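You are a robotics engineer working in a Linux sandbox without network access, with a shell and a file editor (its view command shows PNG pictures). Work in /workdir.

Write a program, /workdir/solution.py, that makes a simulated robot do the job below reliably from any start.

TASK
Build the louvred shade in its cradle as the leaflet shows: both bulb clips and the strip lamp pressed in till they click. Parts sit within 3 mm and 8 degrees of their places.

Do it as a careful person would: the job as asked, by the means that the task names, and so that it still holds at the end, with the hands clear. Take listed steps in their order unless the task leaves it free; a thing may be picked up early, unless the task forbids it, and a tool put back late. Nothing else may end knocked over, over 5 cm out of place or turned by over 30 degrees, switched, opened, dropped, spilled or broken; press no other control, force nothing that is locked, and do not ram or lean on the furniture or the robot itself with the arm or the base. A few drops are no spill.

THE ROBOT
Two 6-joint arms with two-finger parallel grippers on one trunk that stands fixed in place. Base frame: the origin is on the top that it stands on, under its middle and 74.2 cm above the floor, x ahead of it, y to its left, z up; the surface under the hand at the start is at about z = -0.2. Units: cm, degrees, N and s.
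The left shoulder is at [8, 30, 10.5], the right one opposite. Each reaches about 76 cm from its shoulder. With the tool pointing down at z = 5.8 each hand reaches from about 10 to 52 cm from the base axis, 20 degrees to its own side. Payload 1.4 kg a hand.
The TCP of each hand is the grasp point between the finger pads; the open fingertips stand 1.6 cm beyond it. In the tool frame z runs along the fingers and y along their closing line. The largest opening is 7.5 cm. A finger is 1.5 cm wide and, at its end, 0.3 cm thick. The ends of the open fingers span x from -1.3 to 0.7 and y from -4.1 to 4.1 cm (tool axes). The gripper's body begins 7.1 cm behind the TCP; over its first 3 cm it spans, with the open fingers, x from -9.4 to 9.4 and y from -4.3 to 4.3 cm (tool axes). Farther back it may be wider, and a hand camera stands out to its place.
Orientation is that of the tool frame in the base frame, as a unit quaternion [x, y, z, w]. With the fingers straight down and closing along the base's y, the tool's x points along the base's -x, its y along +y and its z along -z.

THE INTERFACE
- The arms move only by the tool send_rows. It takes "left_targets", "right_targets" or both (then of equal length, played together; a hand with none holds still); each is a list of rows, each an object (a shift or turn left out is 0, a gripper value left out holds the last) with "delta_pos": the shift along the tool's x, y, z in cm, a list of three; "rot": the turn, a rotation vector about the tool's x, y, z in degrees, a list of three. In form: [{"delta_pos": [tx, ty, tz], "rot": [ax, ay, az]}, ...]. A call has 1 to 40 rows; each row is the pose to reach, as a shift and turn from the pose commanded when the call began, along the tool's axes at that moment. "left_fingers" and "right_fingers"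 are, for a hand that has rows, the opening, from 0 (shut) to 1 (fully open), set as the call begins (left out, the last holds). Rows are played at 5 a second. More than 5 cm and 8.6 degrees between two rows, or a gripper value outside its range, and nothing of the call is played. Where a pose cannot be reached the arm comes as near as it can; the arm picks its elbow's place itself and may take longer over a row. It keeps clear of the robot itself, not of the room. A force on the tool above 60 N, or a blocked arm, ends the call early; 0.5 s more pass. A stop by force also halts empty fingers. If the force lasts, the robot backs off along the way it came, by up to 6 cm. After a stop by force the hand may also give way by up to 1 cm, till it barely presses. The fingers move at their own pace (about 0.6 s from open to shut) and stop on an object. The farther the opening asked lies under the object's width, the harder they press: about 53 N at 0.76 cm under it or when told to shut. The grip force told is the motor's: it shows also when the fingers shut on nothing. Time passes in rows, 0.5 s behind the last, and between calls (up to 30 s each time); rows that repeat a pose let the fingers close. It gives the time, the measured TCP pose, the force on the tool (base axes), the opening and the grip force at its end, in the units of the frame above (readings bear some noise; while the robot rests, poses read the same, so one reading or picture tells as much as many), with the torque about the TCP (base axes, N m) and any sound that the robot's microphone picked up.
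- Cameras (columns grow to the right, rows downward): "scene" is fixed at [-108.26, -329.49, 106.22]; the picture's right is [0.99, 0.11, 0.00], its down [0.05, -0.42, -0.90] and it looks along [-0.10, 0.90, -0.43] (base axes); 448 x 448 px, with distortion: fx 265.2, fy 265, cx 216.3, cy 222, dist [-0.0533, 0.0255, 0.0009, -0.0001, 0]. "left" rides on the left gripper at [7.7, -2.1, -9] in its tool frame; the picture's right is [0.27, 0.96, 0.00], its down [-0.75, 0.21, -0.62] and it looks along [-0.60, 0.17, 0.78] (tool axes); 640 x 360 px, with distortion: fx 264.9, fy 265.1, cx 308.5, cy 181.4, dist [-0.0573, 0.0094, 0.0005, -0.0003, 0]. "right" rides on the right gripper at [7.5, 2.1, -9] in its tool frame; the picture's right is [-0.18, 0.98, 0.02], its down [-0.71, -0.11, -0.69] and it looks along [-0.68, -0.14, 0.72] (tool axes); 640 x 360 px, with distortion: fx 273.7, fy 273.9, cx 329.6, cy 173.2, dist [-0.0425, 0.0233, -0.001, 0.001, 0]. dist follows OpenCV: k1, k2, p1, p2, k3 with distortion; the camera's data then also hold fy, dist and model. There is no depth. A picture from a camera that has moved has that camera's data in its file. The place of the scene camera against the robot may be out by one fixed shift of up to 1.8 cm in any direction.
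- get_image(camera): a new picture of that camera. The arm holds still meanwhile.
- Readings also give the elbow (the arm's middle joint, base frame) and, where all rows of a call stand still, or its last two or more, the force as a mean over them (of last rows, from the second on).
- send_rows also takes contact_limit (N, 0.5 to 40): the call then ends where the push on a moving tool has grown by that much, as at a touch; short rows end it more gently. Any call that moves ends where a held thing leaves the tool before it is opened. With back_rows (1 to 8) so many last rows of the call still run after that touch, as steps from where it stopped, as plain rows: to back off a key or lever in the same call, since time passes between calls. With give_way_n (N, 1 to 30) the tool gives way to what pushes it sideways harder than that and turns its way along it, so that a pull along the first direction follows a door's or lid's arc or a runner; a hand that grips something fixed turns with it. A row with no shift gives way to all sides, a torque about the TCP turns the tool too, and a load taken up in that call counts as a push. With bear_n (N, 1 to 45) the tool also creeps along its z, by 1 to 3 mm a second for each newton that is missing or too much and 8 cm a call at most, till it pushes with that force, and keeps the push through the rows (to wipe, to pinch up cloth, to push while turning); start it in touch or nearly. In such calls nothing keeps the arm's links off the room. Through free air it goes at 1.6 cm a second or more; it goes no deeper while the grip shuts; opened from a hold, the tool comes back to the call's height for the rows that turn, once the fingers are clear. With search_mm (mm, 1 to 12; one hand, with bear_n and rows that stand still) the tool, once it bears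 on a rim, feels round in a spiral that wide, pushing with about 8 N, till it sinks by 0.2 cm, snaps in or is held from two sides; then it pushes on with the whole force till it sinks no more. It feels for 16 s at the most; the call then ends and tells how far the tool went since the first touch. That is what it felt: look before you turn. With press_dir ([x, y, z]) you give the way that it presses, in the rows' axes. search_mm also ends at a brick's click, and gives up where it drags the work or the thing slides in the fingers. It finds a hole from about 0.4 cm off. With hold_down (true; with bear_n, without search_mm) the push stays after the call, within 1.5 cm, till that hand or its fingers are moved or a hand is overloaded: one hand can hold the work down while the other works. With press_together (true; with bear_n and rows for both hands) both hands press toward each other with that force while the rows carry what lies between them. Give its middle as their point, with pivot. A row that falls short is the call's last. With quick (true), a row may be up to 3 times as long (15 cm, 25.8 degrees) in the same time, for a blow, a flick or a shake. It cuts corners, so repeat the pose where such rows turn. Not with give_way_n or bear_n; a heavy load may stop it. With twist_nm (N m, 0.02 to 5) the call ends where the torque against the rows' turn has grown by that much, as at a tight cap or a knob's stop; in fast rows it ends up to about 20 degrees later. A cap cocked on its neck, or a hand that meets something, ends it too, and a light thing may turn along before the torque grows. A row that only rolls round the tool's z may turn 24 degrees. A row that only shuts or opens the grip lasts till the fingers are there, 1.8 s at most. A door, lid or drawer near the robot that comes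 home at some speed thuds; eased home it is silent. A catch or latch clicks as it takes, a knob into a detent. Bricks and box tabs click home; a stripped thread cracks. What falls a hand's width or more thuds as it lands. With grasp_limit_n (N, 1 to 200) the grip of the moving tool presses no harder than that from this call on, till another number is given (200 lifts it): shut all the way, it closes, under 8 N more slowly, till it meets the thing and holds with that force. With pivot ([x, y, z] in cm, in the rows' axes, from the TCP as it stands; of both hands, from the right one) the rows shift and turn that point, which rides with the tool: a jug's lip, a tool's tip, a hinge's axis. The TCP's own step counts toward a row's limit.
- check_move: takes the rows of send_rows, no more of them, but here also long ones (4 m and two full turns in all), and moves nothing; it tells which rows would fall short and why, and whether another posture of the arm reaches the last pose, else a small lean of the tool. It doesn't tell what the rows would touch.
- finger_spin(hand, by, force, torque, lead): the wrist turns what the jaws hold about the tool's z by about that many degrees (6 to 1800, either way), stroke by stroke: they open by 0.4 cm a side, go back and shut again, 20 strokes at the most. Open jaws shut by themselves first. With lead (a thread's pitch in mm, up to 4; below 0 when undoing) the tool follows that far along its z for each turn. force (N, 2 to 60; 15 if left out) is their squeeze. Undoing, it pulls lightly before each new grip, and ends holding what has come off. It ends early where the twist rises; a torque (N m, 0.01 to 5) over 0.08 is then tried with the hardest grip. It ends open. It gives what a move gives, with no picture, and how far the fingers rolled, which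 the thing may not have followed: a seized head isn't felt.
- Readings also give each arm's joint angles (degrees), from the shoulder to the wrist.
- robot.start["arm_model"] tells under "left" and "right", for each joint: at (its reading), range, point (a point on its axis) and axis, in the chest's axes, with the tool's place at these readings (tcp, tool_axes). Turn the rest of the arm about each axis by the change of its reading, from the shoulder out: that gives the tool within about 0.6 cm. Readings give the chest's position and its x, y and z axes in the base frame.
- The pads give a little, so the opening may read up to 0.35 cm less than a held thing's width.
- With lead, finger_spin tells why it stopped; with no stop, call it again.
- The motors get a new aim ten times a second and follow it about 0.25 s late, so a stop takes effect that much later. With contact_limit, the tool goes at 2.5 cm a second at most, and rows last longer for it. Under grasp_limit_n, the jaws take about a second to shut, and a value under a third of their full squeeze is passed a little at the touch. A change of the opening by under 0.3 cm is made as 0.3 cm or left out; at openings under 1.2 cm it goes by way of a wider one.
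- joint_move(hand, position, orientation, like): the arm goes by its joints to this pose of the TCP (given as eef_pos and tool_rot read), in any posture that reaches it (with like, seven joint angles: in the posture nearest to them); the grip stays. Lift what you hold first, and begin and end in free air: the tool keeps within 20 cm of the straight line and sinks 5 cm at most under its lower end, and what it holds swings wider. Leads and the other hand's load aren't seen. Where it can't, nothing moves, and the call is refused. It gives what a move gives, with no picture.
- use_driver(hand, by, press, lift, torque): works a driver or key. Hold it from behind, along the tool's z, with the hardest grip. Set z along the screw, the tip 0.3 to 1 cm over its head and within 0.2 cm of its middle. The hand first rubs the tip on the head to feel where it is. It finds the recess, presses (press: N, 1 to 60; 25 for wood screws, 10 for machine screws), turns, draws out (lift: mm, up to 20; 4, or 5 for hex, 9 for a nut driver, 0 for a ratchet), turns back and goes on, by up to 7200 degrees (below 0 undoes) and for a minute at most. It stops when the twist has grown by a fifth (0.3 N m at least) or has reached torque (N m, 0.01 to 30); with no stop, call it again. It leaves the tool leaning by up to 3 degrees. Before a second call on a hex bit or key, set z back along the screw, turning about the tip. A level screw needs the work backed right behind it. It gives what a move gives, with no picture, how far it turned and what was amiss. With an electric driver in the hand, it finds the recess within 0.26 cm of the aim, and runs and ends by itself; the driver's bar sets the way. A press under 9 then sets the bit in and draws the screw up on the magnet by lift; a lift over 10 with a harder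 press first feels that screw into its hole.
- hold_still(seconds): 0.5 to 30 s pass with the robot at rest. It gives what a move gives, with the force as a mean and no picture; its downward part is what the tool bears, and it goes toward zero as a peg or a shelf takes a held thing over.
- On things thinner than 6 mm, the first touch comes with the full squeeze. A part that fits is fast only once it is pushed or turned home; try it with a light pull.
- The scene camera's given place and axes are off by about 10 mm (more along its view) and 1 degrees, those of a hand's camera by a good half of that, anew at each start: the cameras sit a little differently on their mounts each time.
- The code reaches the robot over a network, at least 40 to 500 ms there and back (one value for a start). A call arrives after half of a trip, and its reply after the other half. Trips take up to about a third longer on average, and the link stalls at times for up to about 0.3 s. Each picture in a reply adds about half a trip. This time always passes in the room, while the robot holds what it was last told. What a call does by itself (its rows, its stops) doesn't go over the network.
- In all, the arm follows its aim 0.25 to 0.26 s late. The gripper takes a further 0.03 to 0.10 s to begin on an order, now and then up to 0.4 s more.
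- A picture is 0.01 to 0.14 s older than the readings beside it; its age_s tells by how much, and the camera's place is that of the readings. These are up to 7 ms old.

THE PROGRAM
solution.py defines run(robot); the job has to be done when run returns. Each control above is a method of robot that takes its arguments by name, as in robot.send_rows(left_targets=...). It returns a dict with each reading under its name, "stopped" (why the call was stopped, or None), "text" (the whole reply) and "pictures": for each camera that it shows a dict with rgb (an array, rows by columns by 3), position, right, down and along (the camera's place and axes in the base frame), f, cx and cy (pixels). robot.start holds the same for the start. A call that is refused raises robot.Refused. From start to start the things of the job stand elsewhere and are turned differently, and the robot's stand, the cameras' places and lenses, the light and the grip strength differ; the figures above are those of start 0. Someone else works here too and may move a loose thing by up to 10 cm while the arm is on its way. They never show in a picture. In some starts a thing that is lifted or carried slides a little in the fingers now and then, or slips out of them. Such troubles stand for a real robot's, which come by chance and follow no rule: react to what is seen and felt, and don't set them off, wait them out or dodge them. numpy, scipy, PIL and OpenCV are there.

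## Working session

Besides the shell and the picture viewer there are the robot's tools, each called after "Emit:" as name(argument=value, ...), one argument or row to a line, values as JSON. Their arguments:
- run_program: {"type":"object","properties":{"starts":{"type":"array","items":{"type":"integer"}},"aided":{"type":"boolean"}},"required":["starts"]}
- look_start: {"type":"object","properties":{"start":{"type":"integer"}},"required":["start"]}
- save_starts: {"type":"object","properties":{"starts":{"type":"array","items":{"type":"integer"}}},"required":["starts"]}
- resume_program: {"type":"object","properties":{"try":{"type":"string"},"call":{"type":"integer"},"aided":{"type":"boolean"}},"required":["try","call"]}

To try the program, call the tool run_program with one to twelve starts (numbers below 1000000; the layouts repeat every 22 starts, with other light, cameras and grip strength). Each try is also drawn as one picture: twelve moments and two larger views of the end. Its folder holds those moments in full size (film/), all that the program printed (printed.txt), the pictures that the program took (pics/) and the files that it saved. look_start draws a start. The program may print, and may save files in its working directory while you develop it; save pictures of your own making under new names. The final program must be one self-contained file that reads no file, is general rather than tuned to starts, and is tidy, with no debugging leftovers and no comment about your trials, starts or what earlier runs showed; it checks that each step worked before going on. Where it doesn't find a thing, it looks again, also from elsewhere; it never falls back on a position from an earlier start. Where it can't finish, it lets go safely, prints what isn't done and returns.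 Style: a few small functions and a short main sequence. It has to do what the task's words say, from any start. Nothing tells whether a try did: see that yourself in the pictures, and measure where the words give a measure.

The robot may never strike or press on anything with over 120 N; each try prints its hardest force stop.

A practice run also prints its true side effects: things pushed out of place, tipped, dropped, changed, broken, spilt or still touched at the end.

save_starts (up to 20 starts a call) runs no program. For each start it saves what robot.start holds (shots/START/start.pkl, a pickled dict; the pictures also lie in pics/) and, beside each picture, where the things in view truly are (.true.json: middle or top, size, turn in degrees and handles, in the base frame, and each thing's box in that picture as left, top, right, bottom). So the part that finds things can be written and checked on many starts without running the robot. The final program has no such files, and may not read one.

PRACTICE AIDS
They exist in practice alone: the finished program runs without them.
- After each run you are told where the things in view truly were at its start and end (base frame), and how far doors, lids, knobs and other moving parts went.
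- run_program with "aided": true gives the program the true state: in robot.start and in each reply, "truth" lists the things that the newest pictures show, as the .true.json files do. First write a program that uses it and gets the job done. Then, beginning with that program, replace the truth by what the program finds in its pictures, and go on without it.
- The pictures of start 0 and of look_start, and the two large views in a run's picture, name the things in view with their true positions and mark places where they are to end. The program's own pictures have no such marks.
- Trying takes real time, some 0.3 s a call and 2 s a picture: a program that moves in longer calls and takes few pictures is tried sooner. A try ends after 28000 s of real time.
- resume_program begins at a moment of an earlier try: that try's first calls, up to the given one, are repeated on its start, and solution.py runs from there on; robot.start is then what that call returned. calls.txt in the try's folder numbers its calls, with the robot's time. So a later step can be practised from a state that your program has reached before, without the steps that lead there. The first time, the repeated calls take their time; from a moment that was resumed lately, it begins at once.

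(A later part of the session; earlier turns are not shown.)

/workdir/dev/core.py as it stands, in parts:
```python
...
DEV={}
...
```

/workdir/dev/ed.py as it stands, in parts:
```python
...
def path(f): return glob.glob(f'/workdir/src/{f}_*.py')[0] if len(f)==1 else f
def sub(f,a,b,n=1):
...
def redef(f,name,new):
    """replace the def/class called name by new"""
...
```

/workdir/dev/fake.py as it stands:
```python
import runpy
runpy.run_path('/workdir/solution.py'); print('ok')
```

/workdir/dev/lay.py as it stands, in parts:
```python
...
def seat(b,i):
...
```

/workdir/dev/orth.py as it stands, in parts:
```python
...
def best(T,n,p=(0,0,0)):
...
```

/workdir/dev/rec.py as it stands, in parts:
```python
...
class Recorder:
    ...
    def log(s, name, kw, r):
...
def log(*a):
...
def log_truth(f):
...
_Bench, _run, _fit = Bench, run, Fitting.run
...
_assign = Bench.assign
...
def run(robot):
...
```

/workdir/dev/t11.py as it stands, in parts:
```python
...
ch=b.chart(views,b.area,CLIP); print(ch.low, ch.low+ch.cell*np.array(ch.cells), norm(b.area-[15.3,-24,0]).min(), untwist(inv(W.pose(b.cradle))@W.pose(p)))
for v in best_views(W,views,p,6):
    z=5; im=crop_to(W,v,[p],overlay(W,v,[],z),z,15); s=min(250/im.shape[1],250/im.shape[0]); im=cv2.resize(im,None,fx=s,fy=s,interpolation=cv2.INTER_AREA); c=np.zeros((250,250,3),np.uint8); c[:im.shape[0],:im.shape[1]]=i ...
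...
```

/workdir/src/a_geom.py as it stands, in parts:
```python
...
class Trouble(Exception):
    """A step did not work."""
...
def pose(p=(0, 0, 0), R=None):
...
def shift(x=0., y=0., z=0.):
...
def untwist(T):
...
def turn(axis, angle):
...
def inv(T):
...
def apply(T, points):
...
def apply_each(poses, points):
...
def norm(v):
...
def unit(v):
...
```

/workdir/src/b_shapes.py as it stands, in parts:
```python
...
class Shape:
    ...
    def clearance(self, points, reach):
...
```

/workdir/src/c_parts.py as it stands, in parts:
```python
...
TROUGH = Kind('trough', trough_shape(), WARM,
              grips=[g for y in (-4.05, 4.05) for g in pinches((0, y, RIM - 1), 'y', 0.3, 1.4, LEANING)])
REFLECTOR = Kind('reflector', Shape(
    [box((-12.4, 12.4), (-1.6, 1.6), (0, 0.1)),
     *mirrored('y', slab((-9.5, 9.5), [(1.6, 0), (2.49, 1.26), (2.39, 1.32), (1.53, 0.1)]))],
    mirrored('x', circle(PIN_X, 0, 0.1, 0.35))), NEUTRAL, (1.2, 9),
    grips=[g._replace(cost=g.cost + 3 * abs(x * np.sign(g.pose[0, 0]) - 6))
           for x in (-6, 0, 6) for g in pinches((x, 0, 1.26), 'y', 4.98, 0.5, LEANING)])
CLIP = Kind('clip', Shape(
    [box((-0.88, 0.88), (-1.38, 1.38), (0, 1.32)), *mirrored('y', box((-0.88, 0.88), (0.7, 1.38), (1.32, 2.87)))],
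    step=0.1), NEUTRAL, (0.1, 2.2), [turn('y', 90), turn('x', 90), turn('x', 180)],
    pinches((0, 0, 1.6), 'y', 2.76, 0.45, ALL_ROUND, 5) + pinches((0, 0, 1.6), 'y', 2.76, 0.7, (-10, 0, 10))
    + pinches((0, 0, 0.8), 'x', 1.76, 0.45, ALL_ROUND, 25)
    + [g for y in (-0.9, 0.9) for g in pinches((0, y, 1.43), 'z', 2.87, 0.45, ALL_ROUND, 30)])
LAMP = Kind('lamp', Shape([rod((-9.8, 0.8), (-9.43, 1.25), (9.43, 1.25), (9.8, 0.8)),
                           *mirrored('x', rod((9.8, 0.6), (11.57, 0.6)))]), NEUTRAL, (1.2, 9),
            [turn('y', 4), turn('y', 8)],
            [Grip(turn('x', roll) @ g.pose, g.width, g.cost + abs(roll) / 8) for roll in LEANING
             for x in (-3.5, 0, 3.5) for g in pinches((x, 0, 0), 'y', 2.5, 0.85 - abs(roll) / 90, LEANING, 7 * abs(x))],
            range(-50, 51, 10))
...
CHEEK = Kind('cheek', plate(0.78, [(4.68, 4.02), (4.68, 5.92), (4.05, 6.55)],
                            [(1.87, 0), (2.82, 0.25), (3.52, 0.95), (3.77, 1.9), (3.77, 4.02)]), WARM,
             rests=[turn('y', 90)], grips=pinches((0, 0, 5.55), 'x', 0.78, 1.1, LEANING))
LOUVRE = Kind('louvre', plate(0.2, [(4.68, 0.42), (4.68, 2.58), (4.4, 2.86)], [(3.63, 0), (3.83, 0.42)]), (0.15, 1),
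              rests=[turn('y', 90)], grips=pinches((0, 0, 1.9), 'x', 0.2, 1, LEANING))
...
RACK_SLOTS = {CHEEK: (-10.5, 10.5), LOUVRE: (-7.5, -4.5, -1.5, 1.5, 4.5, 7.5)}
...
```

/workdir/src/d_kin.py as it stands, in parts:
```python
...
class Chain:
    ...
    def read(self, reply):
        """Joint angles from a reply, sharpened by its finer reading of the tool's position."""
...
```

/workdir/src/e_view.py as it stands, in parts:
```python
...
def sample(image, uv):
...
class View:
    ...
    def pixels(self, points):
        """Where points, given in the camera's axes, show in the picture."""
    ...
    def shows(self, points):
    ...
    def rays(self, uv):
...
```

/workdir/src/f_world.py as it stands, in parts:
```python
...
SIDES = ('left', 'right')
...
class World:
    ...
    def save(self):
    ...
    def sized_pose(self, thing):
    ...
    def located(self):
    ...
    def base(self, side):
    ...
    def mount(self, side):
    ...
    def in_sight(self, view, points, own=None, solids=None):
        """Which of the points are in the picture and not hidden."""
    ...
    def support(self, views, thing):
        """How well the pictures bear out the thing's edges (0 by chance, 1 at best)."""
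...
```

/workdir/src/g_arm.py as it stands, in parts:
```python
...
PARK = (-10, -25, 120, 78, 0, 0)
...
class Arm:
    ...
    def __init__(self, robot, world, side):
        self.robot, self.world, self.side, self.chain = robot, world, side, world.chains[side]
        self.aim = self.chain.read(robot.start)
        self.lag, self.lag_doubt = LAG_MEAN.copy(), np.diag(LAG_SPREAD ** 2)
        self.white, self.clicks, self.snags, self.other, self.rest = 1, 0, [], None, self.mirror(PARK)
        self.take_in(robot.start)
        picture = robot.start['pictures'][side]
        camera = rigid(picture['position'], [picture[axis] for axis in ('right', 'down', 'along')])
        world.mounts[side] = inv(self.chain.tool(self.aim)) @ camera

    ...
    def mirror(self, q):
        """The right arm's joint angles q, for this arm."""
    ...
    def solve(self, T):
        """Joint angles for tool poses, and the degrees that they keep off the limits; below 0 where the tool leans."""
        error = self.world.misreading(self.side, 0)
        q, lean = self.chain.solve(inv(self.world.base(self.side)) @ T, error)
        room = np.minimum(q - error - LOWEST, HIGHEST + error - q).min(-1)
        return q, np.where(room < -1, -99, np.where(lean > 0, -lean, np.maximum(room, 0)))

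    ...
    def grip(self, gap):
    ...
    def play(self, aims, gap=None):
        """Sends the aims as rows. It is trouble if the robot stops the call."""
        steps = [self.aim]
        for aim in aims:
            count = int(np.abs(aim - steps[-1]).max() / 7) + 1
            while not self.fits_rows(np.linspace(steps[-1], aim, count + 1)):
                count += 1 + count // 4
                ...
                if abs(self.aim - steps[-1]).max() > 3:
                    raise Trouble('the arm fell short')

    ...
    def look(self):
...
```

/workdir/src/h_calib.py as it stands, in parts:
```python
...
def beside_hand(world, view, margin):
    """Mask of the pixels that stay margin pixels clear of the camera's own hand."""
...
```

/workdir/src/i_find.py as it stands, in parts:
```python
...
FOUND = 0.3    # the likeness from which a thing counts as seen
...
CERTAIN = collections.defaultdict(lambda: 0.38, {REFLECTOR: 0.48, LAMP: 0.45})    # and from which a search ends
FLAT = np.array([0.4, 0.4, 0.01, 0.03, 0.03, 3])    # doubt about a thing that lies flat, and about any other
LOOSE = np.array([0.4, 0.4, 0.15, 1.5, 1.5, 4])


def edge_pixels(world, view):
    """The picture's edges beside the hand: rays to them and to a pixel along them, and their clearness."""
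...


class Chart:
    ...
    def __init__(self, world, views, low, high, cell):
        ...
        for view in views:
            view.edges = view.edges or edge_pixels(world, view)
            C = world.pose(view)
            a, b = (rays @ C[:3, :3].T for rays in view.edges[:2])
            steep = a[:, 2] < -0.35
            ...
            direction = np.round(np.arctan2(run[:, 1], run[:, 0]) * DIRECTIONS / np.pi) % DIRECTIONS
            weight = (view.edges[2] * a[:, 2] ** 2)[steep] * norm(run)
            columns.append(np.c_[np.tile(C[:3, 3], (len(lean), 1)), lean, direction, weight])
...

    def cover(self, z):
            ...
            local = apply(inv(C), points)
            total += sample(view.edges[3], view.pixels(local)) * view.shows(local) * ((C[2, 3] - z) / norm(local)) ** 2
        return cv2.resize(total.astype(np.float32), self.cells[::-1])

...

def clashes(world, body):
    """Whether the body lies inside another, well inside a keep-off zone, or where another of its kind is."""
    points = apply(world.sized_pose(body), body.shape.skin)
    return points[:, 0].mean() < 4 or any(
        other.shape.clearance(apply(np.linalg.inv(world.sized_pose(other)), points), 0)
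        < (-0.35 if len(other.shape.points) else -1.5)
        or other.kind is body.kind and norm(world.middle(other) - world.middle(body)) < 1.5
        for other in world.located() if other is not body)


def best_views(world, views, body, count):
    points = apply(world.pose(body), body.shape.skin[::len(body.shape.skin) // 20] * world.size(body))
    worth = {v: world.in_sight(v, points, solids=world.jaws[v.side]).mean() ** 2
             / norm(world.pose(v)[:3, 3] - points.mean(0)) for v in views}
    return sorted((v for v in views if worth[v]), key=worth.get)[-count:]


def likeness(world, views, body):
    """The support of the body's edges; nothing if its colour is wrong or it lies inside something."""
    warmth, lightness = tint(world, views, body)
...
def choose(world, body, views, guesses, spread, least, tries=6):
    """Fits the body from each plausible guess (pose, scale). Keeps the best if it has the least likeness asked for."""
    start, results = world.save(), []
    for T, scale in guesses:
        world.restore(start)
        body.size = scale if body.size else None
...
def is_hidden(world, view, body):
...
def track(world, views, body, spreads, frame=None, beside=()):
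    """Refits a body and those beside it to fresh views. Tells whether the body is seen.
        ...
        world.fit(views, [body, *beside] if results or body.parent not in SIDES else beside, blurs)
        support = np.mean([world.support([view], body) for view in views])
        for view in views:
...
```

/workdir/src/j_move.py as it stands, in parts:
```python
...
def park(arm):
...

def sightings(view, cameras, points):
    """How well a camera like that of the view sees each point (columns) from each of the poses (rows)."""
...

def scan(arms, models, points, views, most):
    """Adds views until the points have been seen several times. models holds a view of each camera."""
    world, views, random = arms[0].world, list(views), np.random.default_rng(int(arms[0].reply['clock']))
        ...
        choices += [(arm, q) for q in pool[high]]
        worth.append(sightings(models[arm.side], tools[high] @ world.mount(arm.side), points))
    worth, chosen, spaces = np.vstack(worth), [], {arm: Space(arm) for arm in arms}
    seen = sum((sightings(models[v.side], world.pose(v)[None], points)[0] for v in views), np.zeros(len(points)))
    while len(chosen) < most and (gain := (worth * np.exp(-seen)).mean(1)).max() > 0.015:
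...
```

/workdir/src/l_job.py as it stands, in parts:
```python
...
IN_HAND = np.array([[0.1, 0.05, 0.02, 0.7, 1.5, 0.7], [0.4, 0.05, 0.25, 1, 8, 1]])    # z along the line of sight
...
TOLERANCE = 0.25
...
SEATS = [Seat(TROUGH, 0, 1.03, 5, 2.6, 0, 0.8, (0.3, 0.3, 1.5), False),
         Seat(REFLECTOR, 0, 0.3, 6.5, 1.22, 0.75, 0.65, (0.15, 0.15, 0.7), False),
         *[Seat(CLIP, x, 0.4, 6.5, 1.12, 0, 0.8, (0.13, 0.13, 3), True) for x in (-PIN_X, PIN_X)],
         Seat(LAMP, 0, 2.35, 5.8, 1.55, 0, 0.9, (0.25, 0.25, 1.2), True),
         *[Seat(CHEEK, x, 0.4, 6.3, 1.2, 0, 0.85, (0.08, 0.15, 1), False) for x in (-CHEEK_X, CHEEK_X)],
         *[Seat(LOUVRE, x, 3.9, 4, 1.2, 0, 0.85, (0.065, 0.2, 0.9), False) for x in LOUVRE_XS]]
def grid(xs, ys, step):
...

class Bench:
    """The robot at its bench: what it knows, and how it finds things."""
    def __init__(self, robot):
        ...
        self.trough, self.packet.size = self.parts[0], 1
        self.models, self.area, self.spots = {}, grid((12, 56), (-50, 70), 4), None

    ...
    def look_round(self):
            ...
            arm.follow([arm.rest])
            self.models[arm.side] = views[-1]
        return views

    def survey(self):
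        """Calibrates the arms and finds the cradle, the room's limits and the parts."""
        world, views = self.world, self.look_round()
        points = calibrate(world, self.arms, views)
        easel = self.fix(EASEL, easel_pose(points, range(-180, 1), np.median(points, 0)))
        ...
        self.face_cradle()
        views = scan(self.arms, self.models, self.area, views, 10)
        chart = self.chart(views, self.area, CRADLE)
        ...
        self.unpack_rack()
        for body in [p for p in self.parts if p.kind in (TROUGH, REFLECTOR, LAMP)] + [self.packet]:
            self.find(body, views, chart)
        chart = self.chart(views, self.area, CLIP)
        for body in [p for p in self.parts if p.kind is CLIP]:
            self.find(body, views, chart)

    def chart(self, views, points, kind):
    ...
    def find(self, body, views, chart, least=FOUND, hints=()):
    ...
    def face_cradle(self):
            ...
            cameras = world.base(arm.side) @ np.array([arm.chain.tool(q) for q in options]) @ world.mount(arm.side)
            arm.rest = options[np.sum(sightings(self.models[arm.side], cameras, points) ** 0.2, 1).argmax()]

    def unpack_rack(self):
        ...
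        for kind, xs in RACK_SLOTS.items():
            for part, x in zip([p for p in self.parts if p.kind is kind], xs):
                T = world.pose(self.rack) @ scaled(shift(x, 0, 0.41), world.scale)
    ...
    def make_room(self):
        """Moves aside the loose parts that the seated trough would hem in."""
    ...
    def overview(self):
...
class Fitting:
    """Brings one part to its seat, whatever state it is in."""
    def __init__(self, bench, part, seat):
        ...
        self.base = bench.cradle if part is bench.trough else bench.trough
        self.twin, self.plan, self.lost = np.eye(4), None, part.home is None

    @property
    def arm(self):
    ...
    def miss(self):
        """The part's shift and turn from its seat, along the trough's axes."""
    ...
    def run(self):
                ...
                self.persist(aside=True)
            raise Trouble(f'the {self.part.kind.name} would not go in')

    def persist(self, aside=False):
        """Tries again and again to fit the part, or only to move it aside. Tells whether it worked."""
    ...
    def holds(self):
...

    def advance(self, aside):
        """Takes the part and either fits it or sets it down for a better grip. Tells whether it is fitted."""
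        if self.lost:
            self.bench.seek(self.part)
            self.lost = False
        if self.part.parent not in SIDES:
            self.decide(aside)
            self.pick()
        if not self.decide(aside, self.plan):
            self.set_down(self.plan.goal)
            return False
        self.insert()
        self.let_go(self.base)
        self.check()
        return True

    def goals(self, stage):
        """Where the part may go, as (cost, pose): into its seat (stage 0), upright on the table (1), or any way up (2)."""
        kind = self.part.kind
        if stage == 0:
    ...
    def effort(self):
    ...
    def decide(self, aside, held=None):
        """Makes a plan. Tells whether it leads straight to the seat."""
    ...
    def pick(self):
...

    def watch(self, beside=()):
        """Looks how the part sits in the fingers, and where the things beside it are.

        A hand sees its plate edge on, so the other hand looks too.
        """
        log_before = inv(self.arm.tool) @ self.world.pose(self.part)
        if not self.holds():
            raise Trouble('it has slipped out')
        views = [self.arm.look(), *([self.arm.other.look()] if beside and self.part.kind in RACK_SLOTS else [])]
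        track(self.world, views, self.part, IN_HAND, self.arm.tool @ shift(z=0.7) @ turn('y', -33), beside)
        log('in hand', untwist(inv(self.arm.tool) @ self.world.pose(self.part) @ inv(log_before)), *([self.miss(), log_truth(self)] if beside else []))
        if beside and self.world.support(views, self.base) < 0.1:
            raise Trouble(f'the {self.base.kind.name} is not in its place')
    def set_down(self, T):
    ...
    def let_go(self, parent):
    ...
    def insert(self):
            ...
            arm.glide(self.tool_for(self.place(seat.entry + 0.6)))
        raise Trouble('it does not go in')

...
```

```bash
cd /workdir && mkdir -p bak && cp -r src bak/src_018 && cat > /tmp/e1.py <<'EOF'
import sys; sys.path.insert(0,'dev')
from ed import *
# 1 both views
redef('l','watch','''
    def watch(self, beside=()):
        """Looks how the part sits in the fingers and, with the other hand too, where the things beside it are."""
        log_before = inv(self.arm.tool) @ self.world.pose(self.part)
        if not self.holds():
            raise Trouble('it has slipped out')
        views = [self.arm.look(), *([self.arm.other.look()] if beside else [])]
        track(self.world, views, self.part, IN_HAND, self.arm.tool @ shift(z=0.7) @ turn('y', -33), beside)
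        log('in hand', untwist(inv(self.arm.tool) @ self.world.pose(self.part) @ inv(log_before)), *([self.miss(), log_truth(self)] if beside else []))
        if beside and self.world.support(views, self.base) < 0.1:
            raise Trouble(f'the {self.base.kind.name} is not in its place')
''')
sub('i','''    start, results = world.save(), []
    for spread, blurs in zip((np.zeros(6), *spreads)''','''    start, results = world.save(), []
    showing = [view for view in views if not is_hidden(world, view, body)] or views[:1]
    for spread, blurs in zip((np.zeros(6), *spreads)''')
sub('i',"np.mean([world.support([view], body) for view in views])","np.mean([world.support([view], body) for view in showing])")
# 2a
redef('i','clashes','''
def clashes(world, body):
    """Whether the body lies inside another, where another of its kind is, or with its middle in a keep-off zone."""
    skin, middle = apply(world.sized_pose(body), body.shape.skin), world.middle(body)
    for other in set(world.located()) - {body}:
        points, depth = (skin, 0.35) if len(other.shape.points) else (middle[None], 0.7)
        if (other.shape.clearance(apply(np.linalg.inv(world.sized_pose(other)), points), 0) < -depth
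                or other.kind is body.kind and norm(world.middle(other) - middle) < 1.5):
            return True
    return middle[0] < 4
''')
# 2c
redef('i','edge_pixels','''
def edges_of(world, view):
    """The picture's edges: rays to them and to a pixel along them, their clearness, and masks of what can be seen."""
    if not view.edges:
        gx, gy = (cv2.Sobel(view.colour, cv2.CV_16S, *d) for d in ((1, 0), (0, 1)))
        free = beside_hand(world, view, 5)
        lit = cv2.dilate(cv2.blur(view.rgb, (3, 3)), np.ones((15, 15))).mean(2) > 0.3 * np.mean(view.grey)
        v, u = np.nonzero(cv2.Canny(gx, gy, 16 * view.grain, 24 * view.grain, L2gradient=True) & free)
        slopes = np.stack([gx[v, u], gy[v, u]], -1) / 8
        slope = slopes[np.arange(len(u)), norm(slopes).argmax(1)]
        uv = np.c_[u, v].astype(float)
        clear = norm(slope) ** 2 / (norm(slope) ** 2 + (3 * view.grain) ** 2)
        view.edges = Edges(view.rays(uv), view.rays(uv + unit(slope)[:, ::-1] * [1, -1]), clear, free, free & lit)
    return view.edges
''')
sub('i','''LOOSE = np.array([0.4, 0.4, 0.15, 1.5, 1.5, 4])
''','''LOOSE = np.array([0.4, 0.4, 0.15, 1.5, 1.5, 4])
Edges = collections.namedtuple('Edges', 'rays ahead clear free lit')
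''')
sub('i','''            view.edges = view.edges or edge_pixels(world, view)
            C = world.pose(view)
            a, b = (rays @ C[:3, :3].T for rays in view.edges[:2])''','''            edges, C = edges_of(world, view), world.pose(view)
            a, b = edges.rays @ C[:3, :3].T, edges.ahead @ C[:3, :3].T''')
sub('i',"(view.edges[2] * a[:, 2] ** 2)","(edges.clear * a[:, 2] ** 2)")
sub('i',"total += sample(view.edges[3], view.pixels(local)) * view.shows(local) * ((C[2, 3] - z) / norm(local)) ** 2",
 "total += sample(view.edges.lit, view.pixels(local)) * view.shows(local) * ((C[2, 3] - z) / norm(local)) ** 2")
redef('i','best_views','''
def best_views(world, views, body, count):
    points, worth = apply(world.sized_pose(body), body.shape.skin[::len(body.shape.skin) // 20]), {}
    for view in views:
        local = apply(inv(world.pose(view)), points)
        light = 0.5 + sample(edges_of(world, view).lit, view.pixels(local))
        worth[view] = np.mean(world.in_sight(view, points, solids=world.jaws[view.side]) * light) ** 2 / norm(local).mean()
    return sorted((view for view in views if worth[view]), key=worth.get)[-count:]
''')
redef('j','sightings','''
def sightings(view, mask, cameras, points):
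    """How well a camera like that of the view sees each point (columns) through a mask from each pose (rows)."""
    local = apply_each(np.linalg.inv(cameras), points)
    free = sample(mask, view.pixels(local)) * view.shows(local)
    return free * (cameras[:, 2, 3:] / norm(local)) ** 2 * np.minimum(1, 28 / norm(local))
''')
sub('j',"        worth.append(sightings(models[arm.side], tools[high] @ world.mount(arm.side), points))",
 "        worth.append(sightings(arm.model, arm.model.edges.free, tools[high] @ world.mount(arm.side), points))")
sub('j',"    seen = sum((sightings(models[v.side], world.pose(v)[None], points)[0] for v in views), np.zeros(len(points)))",
 "    seen = sum(sightings(view, edges_of(world, view).lit, world.pose(view)[None], points)[0] for view in views)")
sub('j','''def scan(arms, models, points, views, most):
    """Adds views until the points have been seen several times. models holds a view of each camera."""''','''def scan(arms, points, views, most):
    """Adds views until the points have been seen several times."""''')
s=open(path('l')).read().replace('self.arms, self.models,','self.arms,'); open(path('l'),'w').write(s)
sub('l',"self.models, self.area, self.spots = {}, grid((12, 56), (-50, 70), 4), None","self.area, self.spots = grid((12, 56), (-50, 70), 4), None")
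sub('l',"            self.models[arm.side] = views[-1]\n","            arm.model = views[-1]\n")
sub('l',"sightings(self.models[arm.side], cameras, points)","sightings(arm.model, arm.model.edges.free, cameras, points)")
# 2d
sub('l','''        for body in [p for p in self.parts if p.kind is CLIP]:
            self.find(body, views, chart)''','''        for body in [p for p in self.parts if p.kind is CLIP]:
            self.find(body, views, chart, CERTAIN[CLIP])''')
redef('l','seek','''
    def seek(self, part, radii=(11, 20)):
        """Looks for a part within the radii of where it was, then all over the bench, for the likeliest thing."""
        world, regions, hints, views = self.world, [(self.area, FOUND)], [], []
        if part.home is not None:
            hints, middle = [world.pose(part)], world.middle(part) * [1, 1, 0]
            regions[:0] = [(middle + grid((-r, r + 1), (-r, r + 1), r / 3), CERTAIN[part.kind]) for r in radii]
        part.parent = part.home = None
        for points, least in regions:
            views = scan(self.arms, points, views, 8 if least > FOUND else 20)
            if views and self.find(part, views, self.chart(views, points, part.kind), least, hints):
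                return
        raise Trouble(f'the {part.kind.name} is not to be seen')
''')
# 2b
redef('l','advance','''
    def advance(self, aside):
        """Takes the part and either fits it or sets it down for a better grip. Tells whether it is fitted."""
        if self.lost:
            self.bench.seek(self.part, next(self.radii))
            self.lost = self.balked = False
        if self.part.parent not in SIDES:
            self.decide(aside)
            self.pick()
        if not self.decide(aside or self.balked, self.plan):
            self.set_down(self.plan.goal)
            self.lost = self.balked
            return False
        self.insert()
        self.let_go(self.base)
        if not self.is_seated():
            raise Trouble('it is not in its seat')
        return True
''')
sub('l',"        self.twin, self.plan, self.lost = np.eye(4), None, part.home is None\n",
"""        self.twin, self.plan, self.lost, self.balked = np.eye(4), None, part.home is None, False
        self.radii = itertools.cycle([(11, 20), (11, 20), ()])    # at times all over, lest a look-alike hold it up
""")
sub('l',"        raise Trouble('it does not go in')","        self.balked = seat.kind not in RACK_SLOTS    # a plate cannot be set down for a fresh grip\n        raise Trouble('it does not go in')")
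redef('l','check','''
    def is_seated(self):
        """Looks whether the part has stayed in its seat: from where the hands are, and if in doubt from several sides."""
        if self.seat.clicks or self.error([arm.look() for arm in self.arms]) < TOLERANCE / 2:
            return True
        error = self.error(self.bench.overview())
        self.lost = error > 1
        return error < TOLERANCE
''')
# 3
sub('g',"        self.white, self.clicks, self.snags, self.other, self.rest = 1, 0, [], None, self.mirror(PARK)\n",
"""        self.white, self.clicks, self.other, self.model, self.rest = 1, 0, None, None, self.mirror(PARK)
        self.snags, self.barred = [], []    # tool poses where things went wrong, and aims that the robot declined
""")
sub('g',"""        return q, np.where(room < -1, -99, np.where(lean > 0, -lean, np.maximum(room, 0)))""",
"""        barred = np.any([room < -1] + [abs(q - error - aim).max(-1) < 7 for aim in self.barred], 0)
        return q, np.where(barred, -99, np.where(lean > 0, -lean, np.maximum(room, 0)))""")
sub('g',"""                    raise Trouble('the arm fell short')""","""                    self.barred.append(steps[-1])
                    raise Trouble('the arm fell short')""")
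EOF
python /tmp/e1.py && cat dev/rec.py && grep -n "fell short\|would meet" runs/018*2/log.txt runs/*018*/log.txt 2>/dev/null | head; ls runs | tail -8
```

```text
import pickle as _pk, time as _tm, traceback as _tb, io as _io, base64 as _b64, zlib as _zl
cv2.setNumThreads(1)
np.set_printoptions(precision=2, suppress=True, linewidth=250)
REC = None
class Recorder:
    def __init__(s, robot, n=0):
        s.r = robot; s.start = robot.start; s.Refused = robot.Refused; s.f = open('log.pkl', 'wb'); s.n = n; s.truth = []; s.out = open('log.txt', 'w'); s.views = open('looks.pkl', 'wb'); s.log('start', {}, s.start)
    def log(s, name, kw, r):
        r = dict(r); r['pictures'] = {k: {a: b for a, b in p.items() if a != 'rgb'} for k, p in (r.get('pictures') or {}).items()}
        s.truth = s.truth if name == 'get_image' and s.truth else r.get('truth') or s.truth
        s.seen = (s.__dict__.get('seen', []) + (r.get('truth') or []))[:3000]
        _pk.dump((name, kw, r), s.f); s.f.flush()
        odd = [l for l in r['text'].split('\n') if not l.startswith(('left_', 'right_', 'chest', 'clock', 'left joints', 'right joints', 'taken', 'truth', 'stops so far', 'head'))]
        if odd and name not in ('start', 'get_image') and REC: log('  TEXT', ' | '.join(odd)[:300])
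    def __getattr__(s, name):
        if name.startswith('__'): raise AttributeError(name)
        def call(**kw):
            r = getattr(s.r, name)(**kw); s.n += 1; s.log(name, kw, r); return r
        return call
def log(*a):
    t = ' '.join(f'{x:.2f}' if isinstance(x, (float, np.floating)) else '[' + ' '.join(f'{y:.2f}' if i < 3 else f'{y:.1f}' for i, y in enumerate(x)) + ']' if isinstance(x, np.ndarray) and x.ndim == 1 else str(x) for x in a)
    if REC: print(REC.n, t, file=REC.out, flush=True)
    else: print(t)
def log_found(w, b, score, least, state):
    w.restore(state); log('find', b.kind.name, score, least, w.middle(b) if b.home is not None else '')
def log_trouble(t):
    log('TROUBLE', t); DEV['troubles'] = DEV.get('troubles', 99) - 1
    if DEV['troubles'] < 0: raise SystemError('too many troubles')
def log_truth(f):
    tr = [t for t in REC.truth if t['name'].endswith('trough')]; ps = [t for t in REC.truth if t['name'].endswith(f.part.kind.name) or f.part.kind.name in t['name']]
    if not tr or not ps: return ''
    m = apply(inv(f.world.pose(f.world.stand)), f.world.middle(f.part)); p = min(ps, key=lambda t: norm(t['centre'] - m)); t = tr[0]
    if p is t: return f"T{t['centre']} {t['yaw']} {t['tilt']}"
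    R = getattr(f.world, 'gauge', np.eye(3)) @ f.world.pose(f.base)[:3, :3]; s = f.world.scale
    d = (np.array(p['centre']) - t['centre']) @ R + [-f.seat.x * s, 0, (RIM / 2 - f.seat.z - f.part.shape.middle[2]) * s]
    return f"T({d[0]:.2f} {d[1]:.2f} {d[2]:.2f} y{(p['yaw'] - t['yaw'] + 90) % 180 - 90:.0f} t{p['tilt']})"
def overlay(world, view, things, z=1.5, g=0.6):
    im = cv2.resize(np.uint8(255 * (np.arange(256) / 255) ** g)[view.rgb], None, fx=z, fy=z, interpolation=cv2.INTER_CUBIC)
    for t in things:
        o = Outline(world, view, t, 6)
        for (u, v), m in zip(o.uv, o.marks()):
            cv2.circle(im, (int((u + .5) * z), int((v + .5) * z)), 1 if z > 1.6 else 0, (0, 255, 0) if m > 0.3 else (255, 0, 255), -1)
    return im
def _shared():
    g = {k: v for k, v in globals().items() if isinstance(v, (Kind, Shape)) or isinstance(v, type) and v.__module__ == Kind.__module__}
    g.update({k + '.shape': v.shape for k, v in list(g.items()) if isinstance(v, Kind)}); g.update({f'HAND{k}': v for k, v in HAND.items()}); g['robot'] = REC
    return g
def dumps(o):
    ids = {id(v): k for k, v in _shared().items() if v is not None}; b = _io.BytesIO()
    class P(_pk.Pickler):
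        def persistent_id(s, o): return ids.get(id(o))
    P(b).dump(o); return _zl.compress(b.getvalue(), 1)
def loads(b):
    g = _shared()
    class U(_pk.Unpickler):
        def persistent_load(s, k): return g[k]
    return U(_io.BytesIO(_zl.decompress(b))).load()
def log_view(world, views, body, beside, scores, start):
    log('  view', body.kind.name, np.array(scores), *[np.array([world.support([view], b) for b in [body] * (len(views) > 1) + list(beside)]) for view in views])
    k = world.known; world.known = {}; world.before = (start[0], start[1].astype(np.float32))
    for i, view in enumerate(views):
        pic = dict(f=view.focal[0], fy=view.focal[1], cx=view.centre[0], cy=view.centre[1], dist=view.lens)
        if REC: _pk.dump((REC.n - len(views) + 1 + i, dumps((world, view.side, pic, view.postures, body, beside))), REC.views); REC.views.flush()
    world.known = k; world.before = None
_Bench, _run, _fit = Bench, run, Fitting.run
def _fitrun(f):
    i = f.bench.parts.index(f.part)
    if i < DEV.get('from', 0) or i in DEV.get('skip', ()): return
    for v in f.bench.models.values(): v.rgb = v.colour = None; v.edges = (0, 0, 0, v.edges[3])
    f.world.known = {}; open(f'ck{i}_{REC.n}.pkl', 'wb').write(dumps(f.bench)); log(f'=== {i}', f.part.kind.name, f'cpu {_tm.process_time():.0f}')
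    if i >= DEV.get('to', 99): raise SystemError('end of the test')
    _fit(f)
Fitting.run = _fitrun
_assign = Bench.assign
Bench.assign = lambda b, I: I[0] > DEV.get('from', -1) and _assign(b, I)
_look, _survey, VIEWS = Arm.look, Bench.survey, []
def _lookrec(a):
    v = _look(a)
    if VIEWS is not None and 'state' not in DEV: VIEWS.append((REC.n, v))
    return v
def _surveyrec(b):
    global VIEWS
    _survey(b); _pk.dump([(n, v.side, v.postures, v.wobble) for n, v in VIEWS], open('survey.pkl', 'wb')); VIEWS = None
    pairs = [(m, min((t['centre'] for t in REC.seen if p.kind.name in t['name']), key=lambda c: norm(c - m), default=m + 9)) for p in b.parts + [b.packet] if p.home is not None for m in [b.world.middle(p)]]
    pairs = np.array([p for p in pairs if norm(p[0] - p[1]) < 3.5])
    if len(pairs) > 4: pairs -= pairs.mean(0); pairs[..., 2] = 0; g = Rotation.align_vectors(pairs[:, 1], pairs[:, 0])[0]; b.world.gauge = g.as_matrix(); log('gauge', g.as_rotvec(degrees=True))
    for a in b.arms: log('lag', a.lag[:6].round(2).tolist(), a.lag[12:])
Arm.look, Bench.survey = _lookrec, _surveyrec
_play = Arm.play
def _playrec(a, aims, gap=None):
    r0, a0 = a.reading, a.aim
    _play(a, aims, gap)
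    _pk.dump(dict(n=REC.n, side=a.side, r0=r0, a0=a0, aims=np.array(aims), r=a.reading, w=a.chain.weight(a.reading), held=a.held and a.held.kind.name, bias=a.lag), open('ctl.pkl', 'ab'))
Arm.play = _playrec
def run(robot):
    global REC
    REC = Recorder(robot, DEV.get('call', 0))
    if 'state' in DEV:
        b = loads(_b64.b64decode(DEV['state']))
        Bench.__init__ = lambda s, r: s.__dict__.update(b.__dict__); Bench.survey = lambda s: None
    try: _run(REC)
    except SystemError as e: print(e)
    except Exception: print(_tb.format_exc()[-900:]); log(_tb.format_exc())
    log(f'END cpu {_tm.process_time():.0f}')
runs/018_start2/log.txt:113:233   TEXT right hand out of reach, approached as far as the arm can: row 4 (row 4: the arm would meet the robot's body; short by 0.9 cm and 0.0 degrees)
runs/018_start2/log.txt:114:234 TROUBLE the arm fell short
runs/018_start2/log.txt:119:239   TEXT right hand out of reach, approached as far as the arm can: row 4 (row 4: the arm would meet the robot's body; short by 0.9 cm and 0.0 degrees)
runs/018_start2/log.txt:120:240 TROUBLE the arm fell short
runs/018_start2/log.txt:125:245   TEXT right hand out of reach, approached as far as the arm can: row 3 (row 3: the arm would meet the robot's body; short by 0.3 cm and 0.0 degrees)
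runs/018_start2/log.txt:126:246 TROUBLE the arm fell short
runs/018_start2/log.txt:131:251   TEXT right hand out of reach, approached as far as the arm can: row 2 (row 2: the arm would meet the robot's body; short by 0.3 cm and 0.0 degrees)
runs/018_start2/log.txt:132:252 TROUBLE the arm fell short
runs/018_start2/log.txt:137:257   TEXT right hand out of reach, approached as far as the arm can: row 3 (row 3: the arm would meet the robot's body; short by 0.4 cm and 0.0 degrees)
runs/018_start2/log.txt:138:258 TROUBLE the arm fell short
017_start6
017_start8
018_start10
018_start2
018_start4
018_start7
018_start8
018_start9
```

```bash
cd /workdir && cat > /tmp/e2.py <<'EOF'
import sys; sys.path.insert(0,'dev')
from ed import *
redef('l','assign','''
    def fit(self, kind):
        """Fits the parts of one kind, each in the seat that suits it best."""
        options = [[Fitting(self, part, seat) for part in alike(self.parts, kind)] for seat in alike(SEATS, kind)]
        efforts = [[fitting.effort() ** 2 for fitting in row] for row in options]
        for i, j in zip(*linear_sum_assignment(efforts)):
            options[i][j].run()
            self.fitted.append(options[i][j])

    def inspect(self):
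        """Looks the shade over and refits any plate that later work has disturbed."""
        views = self.overview()
        for fitting in [fitting for fitting in self.fitted if fitting.error(views) > TOLERANCE]:
            self.fitted.remove(fitting)
            if fitting.is_seated() or fitting.part.kind in RACK_SLOTS and fitting.run():
                self.fitted.append(fitting)

    def withdraw(self):
        for arm in self.arms:
            with contextlib.suppress(Trouble, self.robot.Refused):
                park(arm)
''')
sub('l','''class Bench:''','''def alike(things, *kinds):
    return [thing for thing in things if thing.kind in kinds]


class Bench:''')
sub('l',"self.area, self.spots = grid((12, 56), (-50, 70), 4), None","self.area, self.spots, self.fitted = grid((12, 56), (-50, 70), 4), None, []")
sub('l',"[p for p in self.parts if p.kind in (TROUGH, REFLECTOR, LAMP)] + [self.packet]","alike(self.parts, TROUGH, REFLECTOR, LAMP) + [self.packet]")
sub('l',"[p for p in self.parts if p.kind is CLIP]","alike(self.parts, CLIP)")
sub('l',"[p for p in self.parts if p.kind is kind]","alike(self.parts, kind)")
sub('l',"""            raise Trouble(f'the {self.part.kind.name} would not go in')
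""","""            raise Trouble(f'the {self.part.kind.name} would not go in')
        return True
""")
open('src/m_main.py','w').write('''def run(robot):
    bench = Bench(robot)
    try:
        bench.survey()
        bench.make_room()
        for kind in (TROUGH, REFLECTOR, CLIP, LAMP, CHEEK, LOUVRE):
            bench.fit(kind)
        bench.inspect()
    except (Trouble, robot.Refused) as trouble:
        print(f'Stopped, because {trouble}.')
    bench.withdraw()
    left = [part.kind.name for part in bench.parts if all(part is not fitting.part for fitting in bench.fitted)]
    print('Not fitted: ' + ', '.join(left) if left else 'The shade is built.')
''')
sub('dev/rec.py',"    i = f.bench.parts.index(f.part)\n","    i = SEATS.index(f.seat)\n")
sub('dev/rec.py',"    for v in f.bench.models.values(): v.rgb = v.colour = None; v.edges = (0, 0, 0, v.edges[3])","    for v in [a.model for a in f.arms]: v.rgb = v.colour = None; v.edges = Edges(0, 0, 0, v.edges.free, 0)")
sub('dev/rec.py',"    _fit(f)\n","    return _fit(f)\n")
sub('dev/rec.py',"""_assign = Bench.assign
Bench.assign = lambda b, I: I[0] > DEV.get('from', -1) and _assign(b, I)
""","""_alike, DONE = alike, []
alike = lambda things, *kinds: [t for t in _alike(things, *kinds) if not any(t is d or isinstance(t, Seat) and t == d for d in DONE)]
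""")
sub('dev/rec.py',"Bench.survey = lambda s: None","Bench.survey = Bench.make_room = lambda s: None; DONE.extend(x for f in b.fitted for x in (f.part, f.seat))")
EOF
python /tmp/e2.py && python dev/build.py dev troubles=7 && python dev/fake.py; cat dev/t14.py; cat dev/core.py
```

```text
ok
"""t14 run partindex: redo the find"""
exec(open('/workdir/dev/core.py').read())
R,b,views,th=survey_of(sys.argv[1]); W=b.world; p=b.parts[int(sys.argv[2])]
print([(t['name'],t['centre'],t['yaw']) for t in th if p.kind.name in t['name']])
p.home=None
ch=b.chart(views,b.area,p.kind if p.kind is CLIP else CRADLE); G=ch.search(p.shape,p.kind.rests,[W.scale]); st=W.save(); k=0; ims=[];lab=[]
for i,(sc,T,_) in enumerate(G):
    W.restore(st); W.put(p,None,T,LOOSE); m=W.middle(p)
    near=not clashes(W,p) and best_views(W,views,p,7)
    if near and likeness(W,near,p):
        W.fit(near,[p]); print(i,round(sc,3),m,'->',W.middle(p),len(near),round(likeness(W,near,p),2),np.round(tint(W,near,p),2),lies_flat(W,p)); k+=1
        if str(k) in sys.argv[3:]:
            for v in near[-3:]:
                z=2; im=crop_to(W,v,[p],overlay(W,v,[p],z),z); s=min(510/im.shape[1],400/im.shape[0]); im=cv2.resize(im,None,fx=s,fy=s,interpolation=cv2.INTER_AREA); c=np.zeros((400,510,3),np.uint8); c[:im.shape[0],:im.shape[1]]=im[:400,:510]; ims.append(c); lab.append(f'{k}:{v.n}')
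        if k==12: break
if ims: montage(ims,'/workdir/pics/m.png',3,1,lab,flip=False)
import sys,pickle,time,glob,os,json; sys.path.insert(0,'/workdir/dev')
os.environ.setdefault('OPENBLAS_NUM_THREADS','1')
from show import *
for f in sorted(glob.glob('/workdir/src/*.py'))+['/workdir/dev/rec.py']: exec(compile(open(f).read(),f,'exec'))
DEV={}
def stream(f):
    f=open(f,'rb'); L=[]
    while True:
        try: L.append(pickle.load(f))
        except Exception: return L
def readlog(run): return stream(f'{run}/log.pkl')
def getpic(run,L,n,side):
    p=dict(L[n][2]['pictures'][side]); k=sum(side in e[2]['pictures'] for e in L[n+1:]); fs=sorted(glob.glob(f'{run}/pics/*_{side}.png'),key=lambda f:int(os.path.basename(f).split('_')[0])); p['rgb']=cv2.imread(fs[-1-k])[...,::-1].copy(); return p
class Run:
    def __init__(s,name):
        s.d=glob.glob(f'/workdir/runs/{name}*')[0] if not os.path.isdir(f'/workdir/runs/{name}') else f'/workdir/runs/{name}'; s.L=readlog(s.d); s.looks=dict(stream(s.d+'/looks.pkl'))
        m=__import__('re').search(r"'call': (\d+)",open(s.d+'/solution.py').read()); s.n0=int(m[1]) if m else 0
    def pic(s,n):
        side=list(s.L[n-s.n0][2]['pictures'])[0]; return getpic(s.d,s.L,n-s.n0,side)
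    def look(s,n):
        W,side,pic,po,body,beside=loads(s.looks[n]); return W,View(side,s.pic(n),po),body,list(beside)
    def ck(s,i): return loads(open(glob.glob(f'{s.d}/ck{i}_*.pkl')[0],'rb').read())
def survey_of(name):
    R=Run(name); b=R.ck(0); views=[]
    for n,side,po,wob in pickle.load(open(R.d+'/survey.pkl','rb')):
        v=View(side,R.pic(n),po,b.arms[SIDES.index(side)].white); v.wobble=wob; v.n=n; views.append(v)
    th=[]
    for e in R.L[:n+1]:
        for t in e[2].get('truth') or []:
            if not any(t['name']==o['name'] and norm(np.array(t['centre'])-o['centre'])<.6 for o in th): th.append(t)
    return R,b,views,th
def crop_to(W,v,things,im,z,pad=25):
    uv=np.vstack([v.pixels(apply(inv(W.pose(v))@W.sized_pose(t),t.shape.corners)) for t in things]); lo=np.clip(uv.min(0)-pad,0,v.size-20)*z; hi=np.clip(uv.max(0)+pad,20,v.size)*z
    return im[int(lo[1]):int(hi[1]),int(lo[0]):int(hi[0])]
def at_look(name,n):
    """(run, bench, fitting) as they were after the look n"""
    R=Run(name); i=max(int(f.split('/ck')[1].split('_')[0]) for f in glob.glob(R.d+'/ck*') if int(f.split('_')[-1][:-4])<n); b=R.ck(i)
    W,v,body,_=R.look(n); w=b.world; mp=dict(zip(W.bodies,w.bodies)); x,P,st=W.save(); w.restore((x,P,[(mp.get(p,p),h,s) for p,h,s in st])); w.note(W.postures)
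    for a in b.arms: a.reading,a.torque,a.gap=W.postures[a.side]
    f=Fitting(b,b.parts[i],SEATS[i]); a=b.arms[SIDES.index(v.side)]; f.plan=Plan(0,a,min(f.part.kind.grips,key=lambda g:abs(g.width*w.scale-a.gap))._replace(width=a.gap),4,None); f.view=v
    return R,b,f
```

```bash
cd /workdir && for i in 0 2 3; do python dev/t14.py 018_start9 $i | cut -c1-150 | head -7; done
```

```text
[('slotted trough', [27.3, 28.7, 2.1], -175.0)]
0 0.361 [24.98 28.67  2.87] -> [24.99 28.73  2.84] 7 0.48 [0.23 0.9 ] True
1 0.279 [21.98 28.37  2.87] -> [21.74 28.35  2.82] 7 0.35 [0.22 0.95] True
2 0.272 [26.78 28.97  2.87] -> [26.54 28.91  2.83] 7 0.3 [0.23 0.86] True
3 0.267 [28.28 28.97  2.87] -> [28.27 29.07  2.85] 7 0.32 [0.25 0.81] True
4 0.265 [23.48 28.67  2.87] -> [24.1  28.62  2.84] 7 0.32 [0.23 0.96] True
5 0.254 [18.38 28.07  2.87] -> [18.44 27.99  2.82] 7 0.33 [0.21 0.99] True
[('bulb clip', [25.7, -36.1, 0.1], 71.0), ('bulb clip', [16.6, -24.0, 0.1], 118.0)]
4 0.187 [ 27.67 -43.75   1.48] -> [ 27.65 -43.7    1.33] 7 0.14 [0.08 1.07] True
7 0.173 [ 24.44 -36.1    0.91] -> [ 24.43 -36.27   0.74] 7 0.54 [-0.03  0.95] True
17 0.136 [ 51.3  -19.44   1.48] -> [ 51.32 -19.45   1.21] 7 0.3 [0.   1.82] True
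23 0.13 [ 39.91 -44.09   1.48] -> [ 39.99 -44.74   1.46] 7 0.2 [0.09 1.16] True
30 0.125 [45.69 -1.08  1.48] -> [45.59 -0.56  1.69] 7 0.0 [-0.02  1.03] True
38 0.121 [ 39.91 -43.41   1.48] -> [ 40.02 -43.82   1.34] 7 0.18 [0.09 1.15] True
[('bulb clip', [25.7, -36.1, 0.1], 71.0), ('bulb clip', [16.6, -24.0, 0.1], 118.0)]
4 0.187 [ 27.67 -43.75   1.48] -> [ 27.65 -43.68   1.34] 7 0.14 [0.08 1.08] True
17 0.136 [ 51.3  -19.44   1.48] -> [ 51.33 -19.46   1.19] 7 0.31 [0.   1.82] True
23 0.13 [ 39.91 -44.09   1.48] -> [ 39.98 -44.7    1.48] 7 0.21 [0.09 1.15] True
26 0.128 [45.52  0.62  1.48] -> [45.5   0.53  1.57] 7 0.33 [-0.02  1.01] True
30 0.125 [45.69 -1.08  1.48] -> [45.62 -0.84  1.67] 7 0.31 [-0.02  1.  ] True
38 0.121 [ 39.91 -43.41   1.48] -> [ 40.02 -43.81   1.33] 7 0.17 [0.09 1.15] True
```

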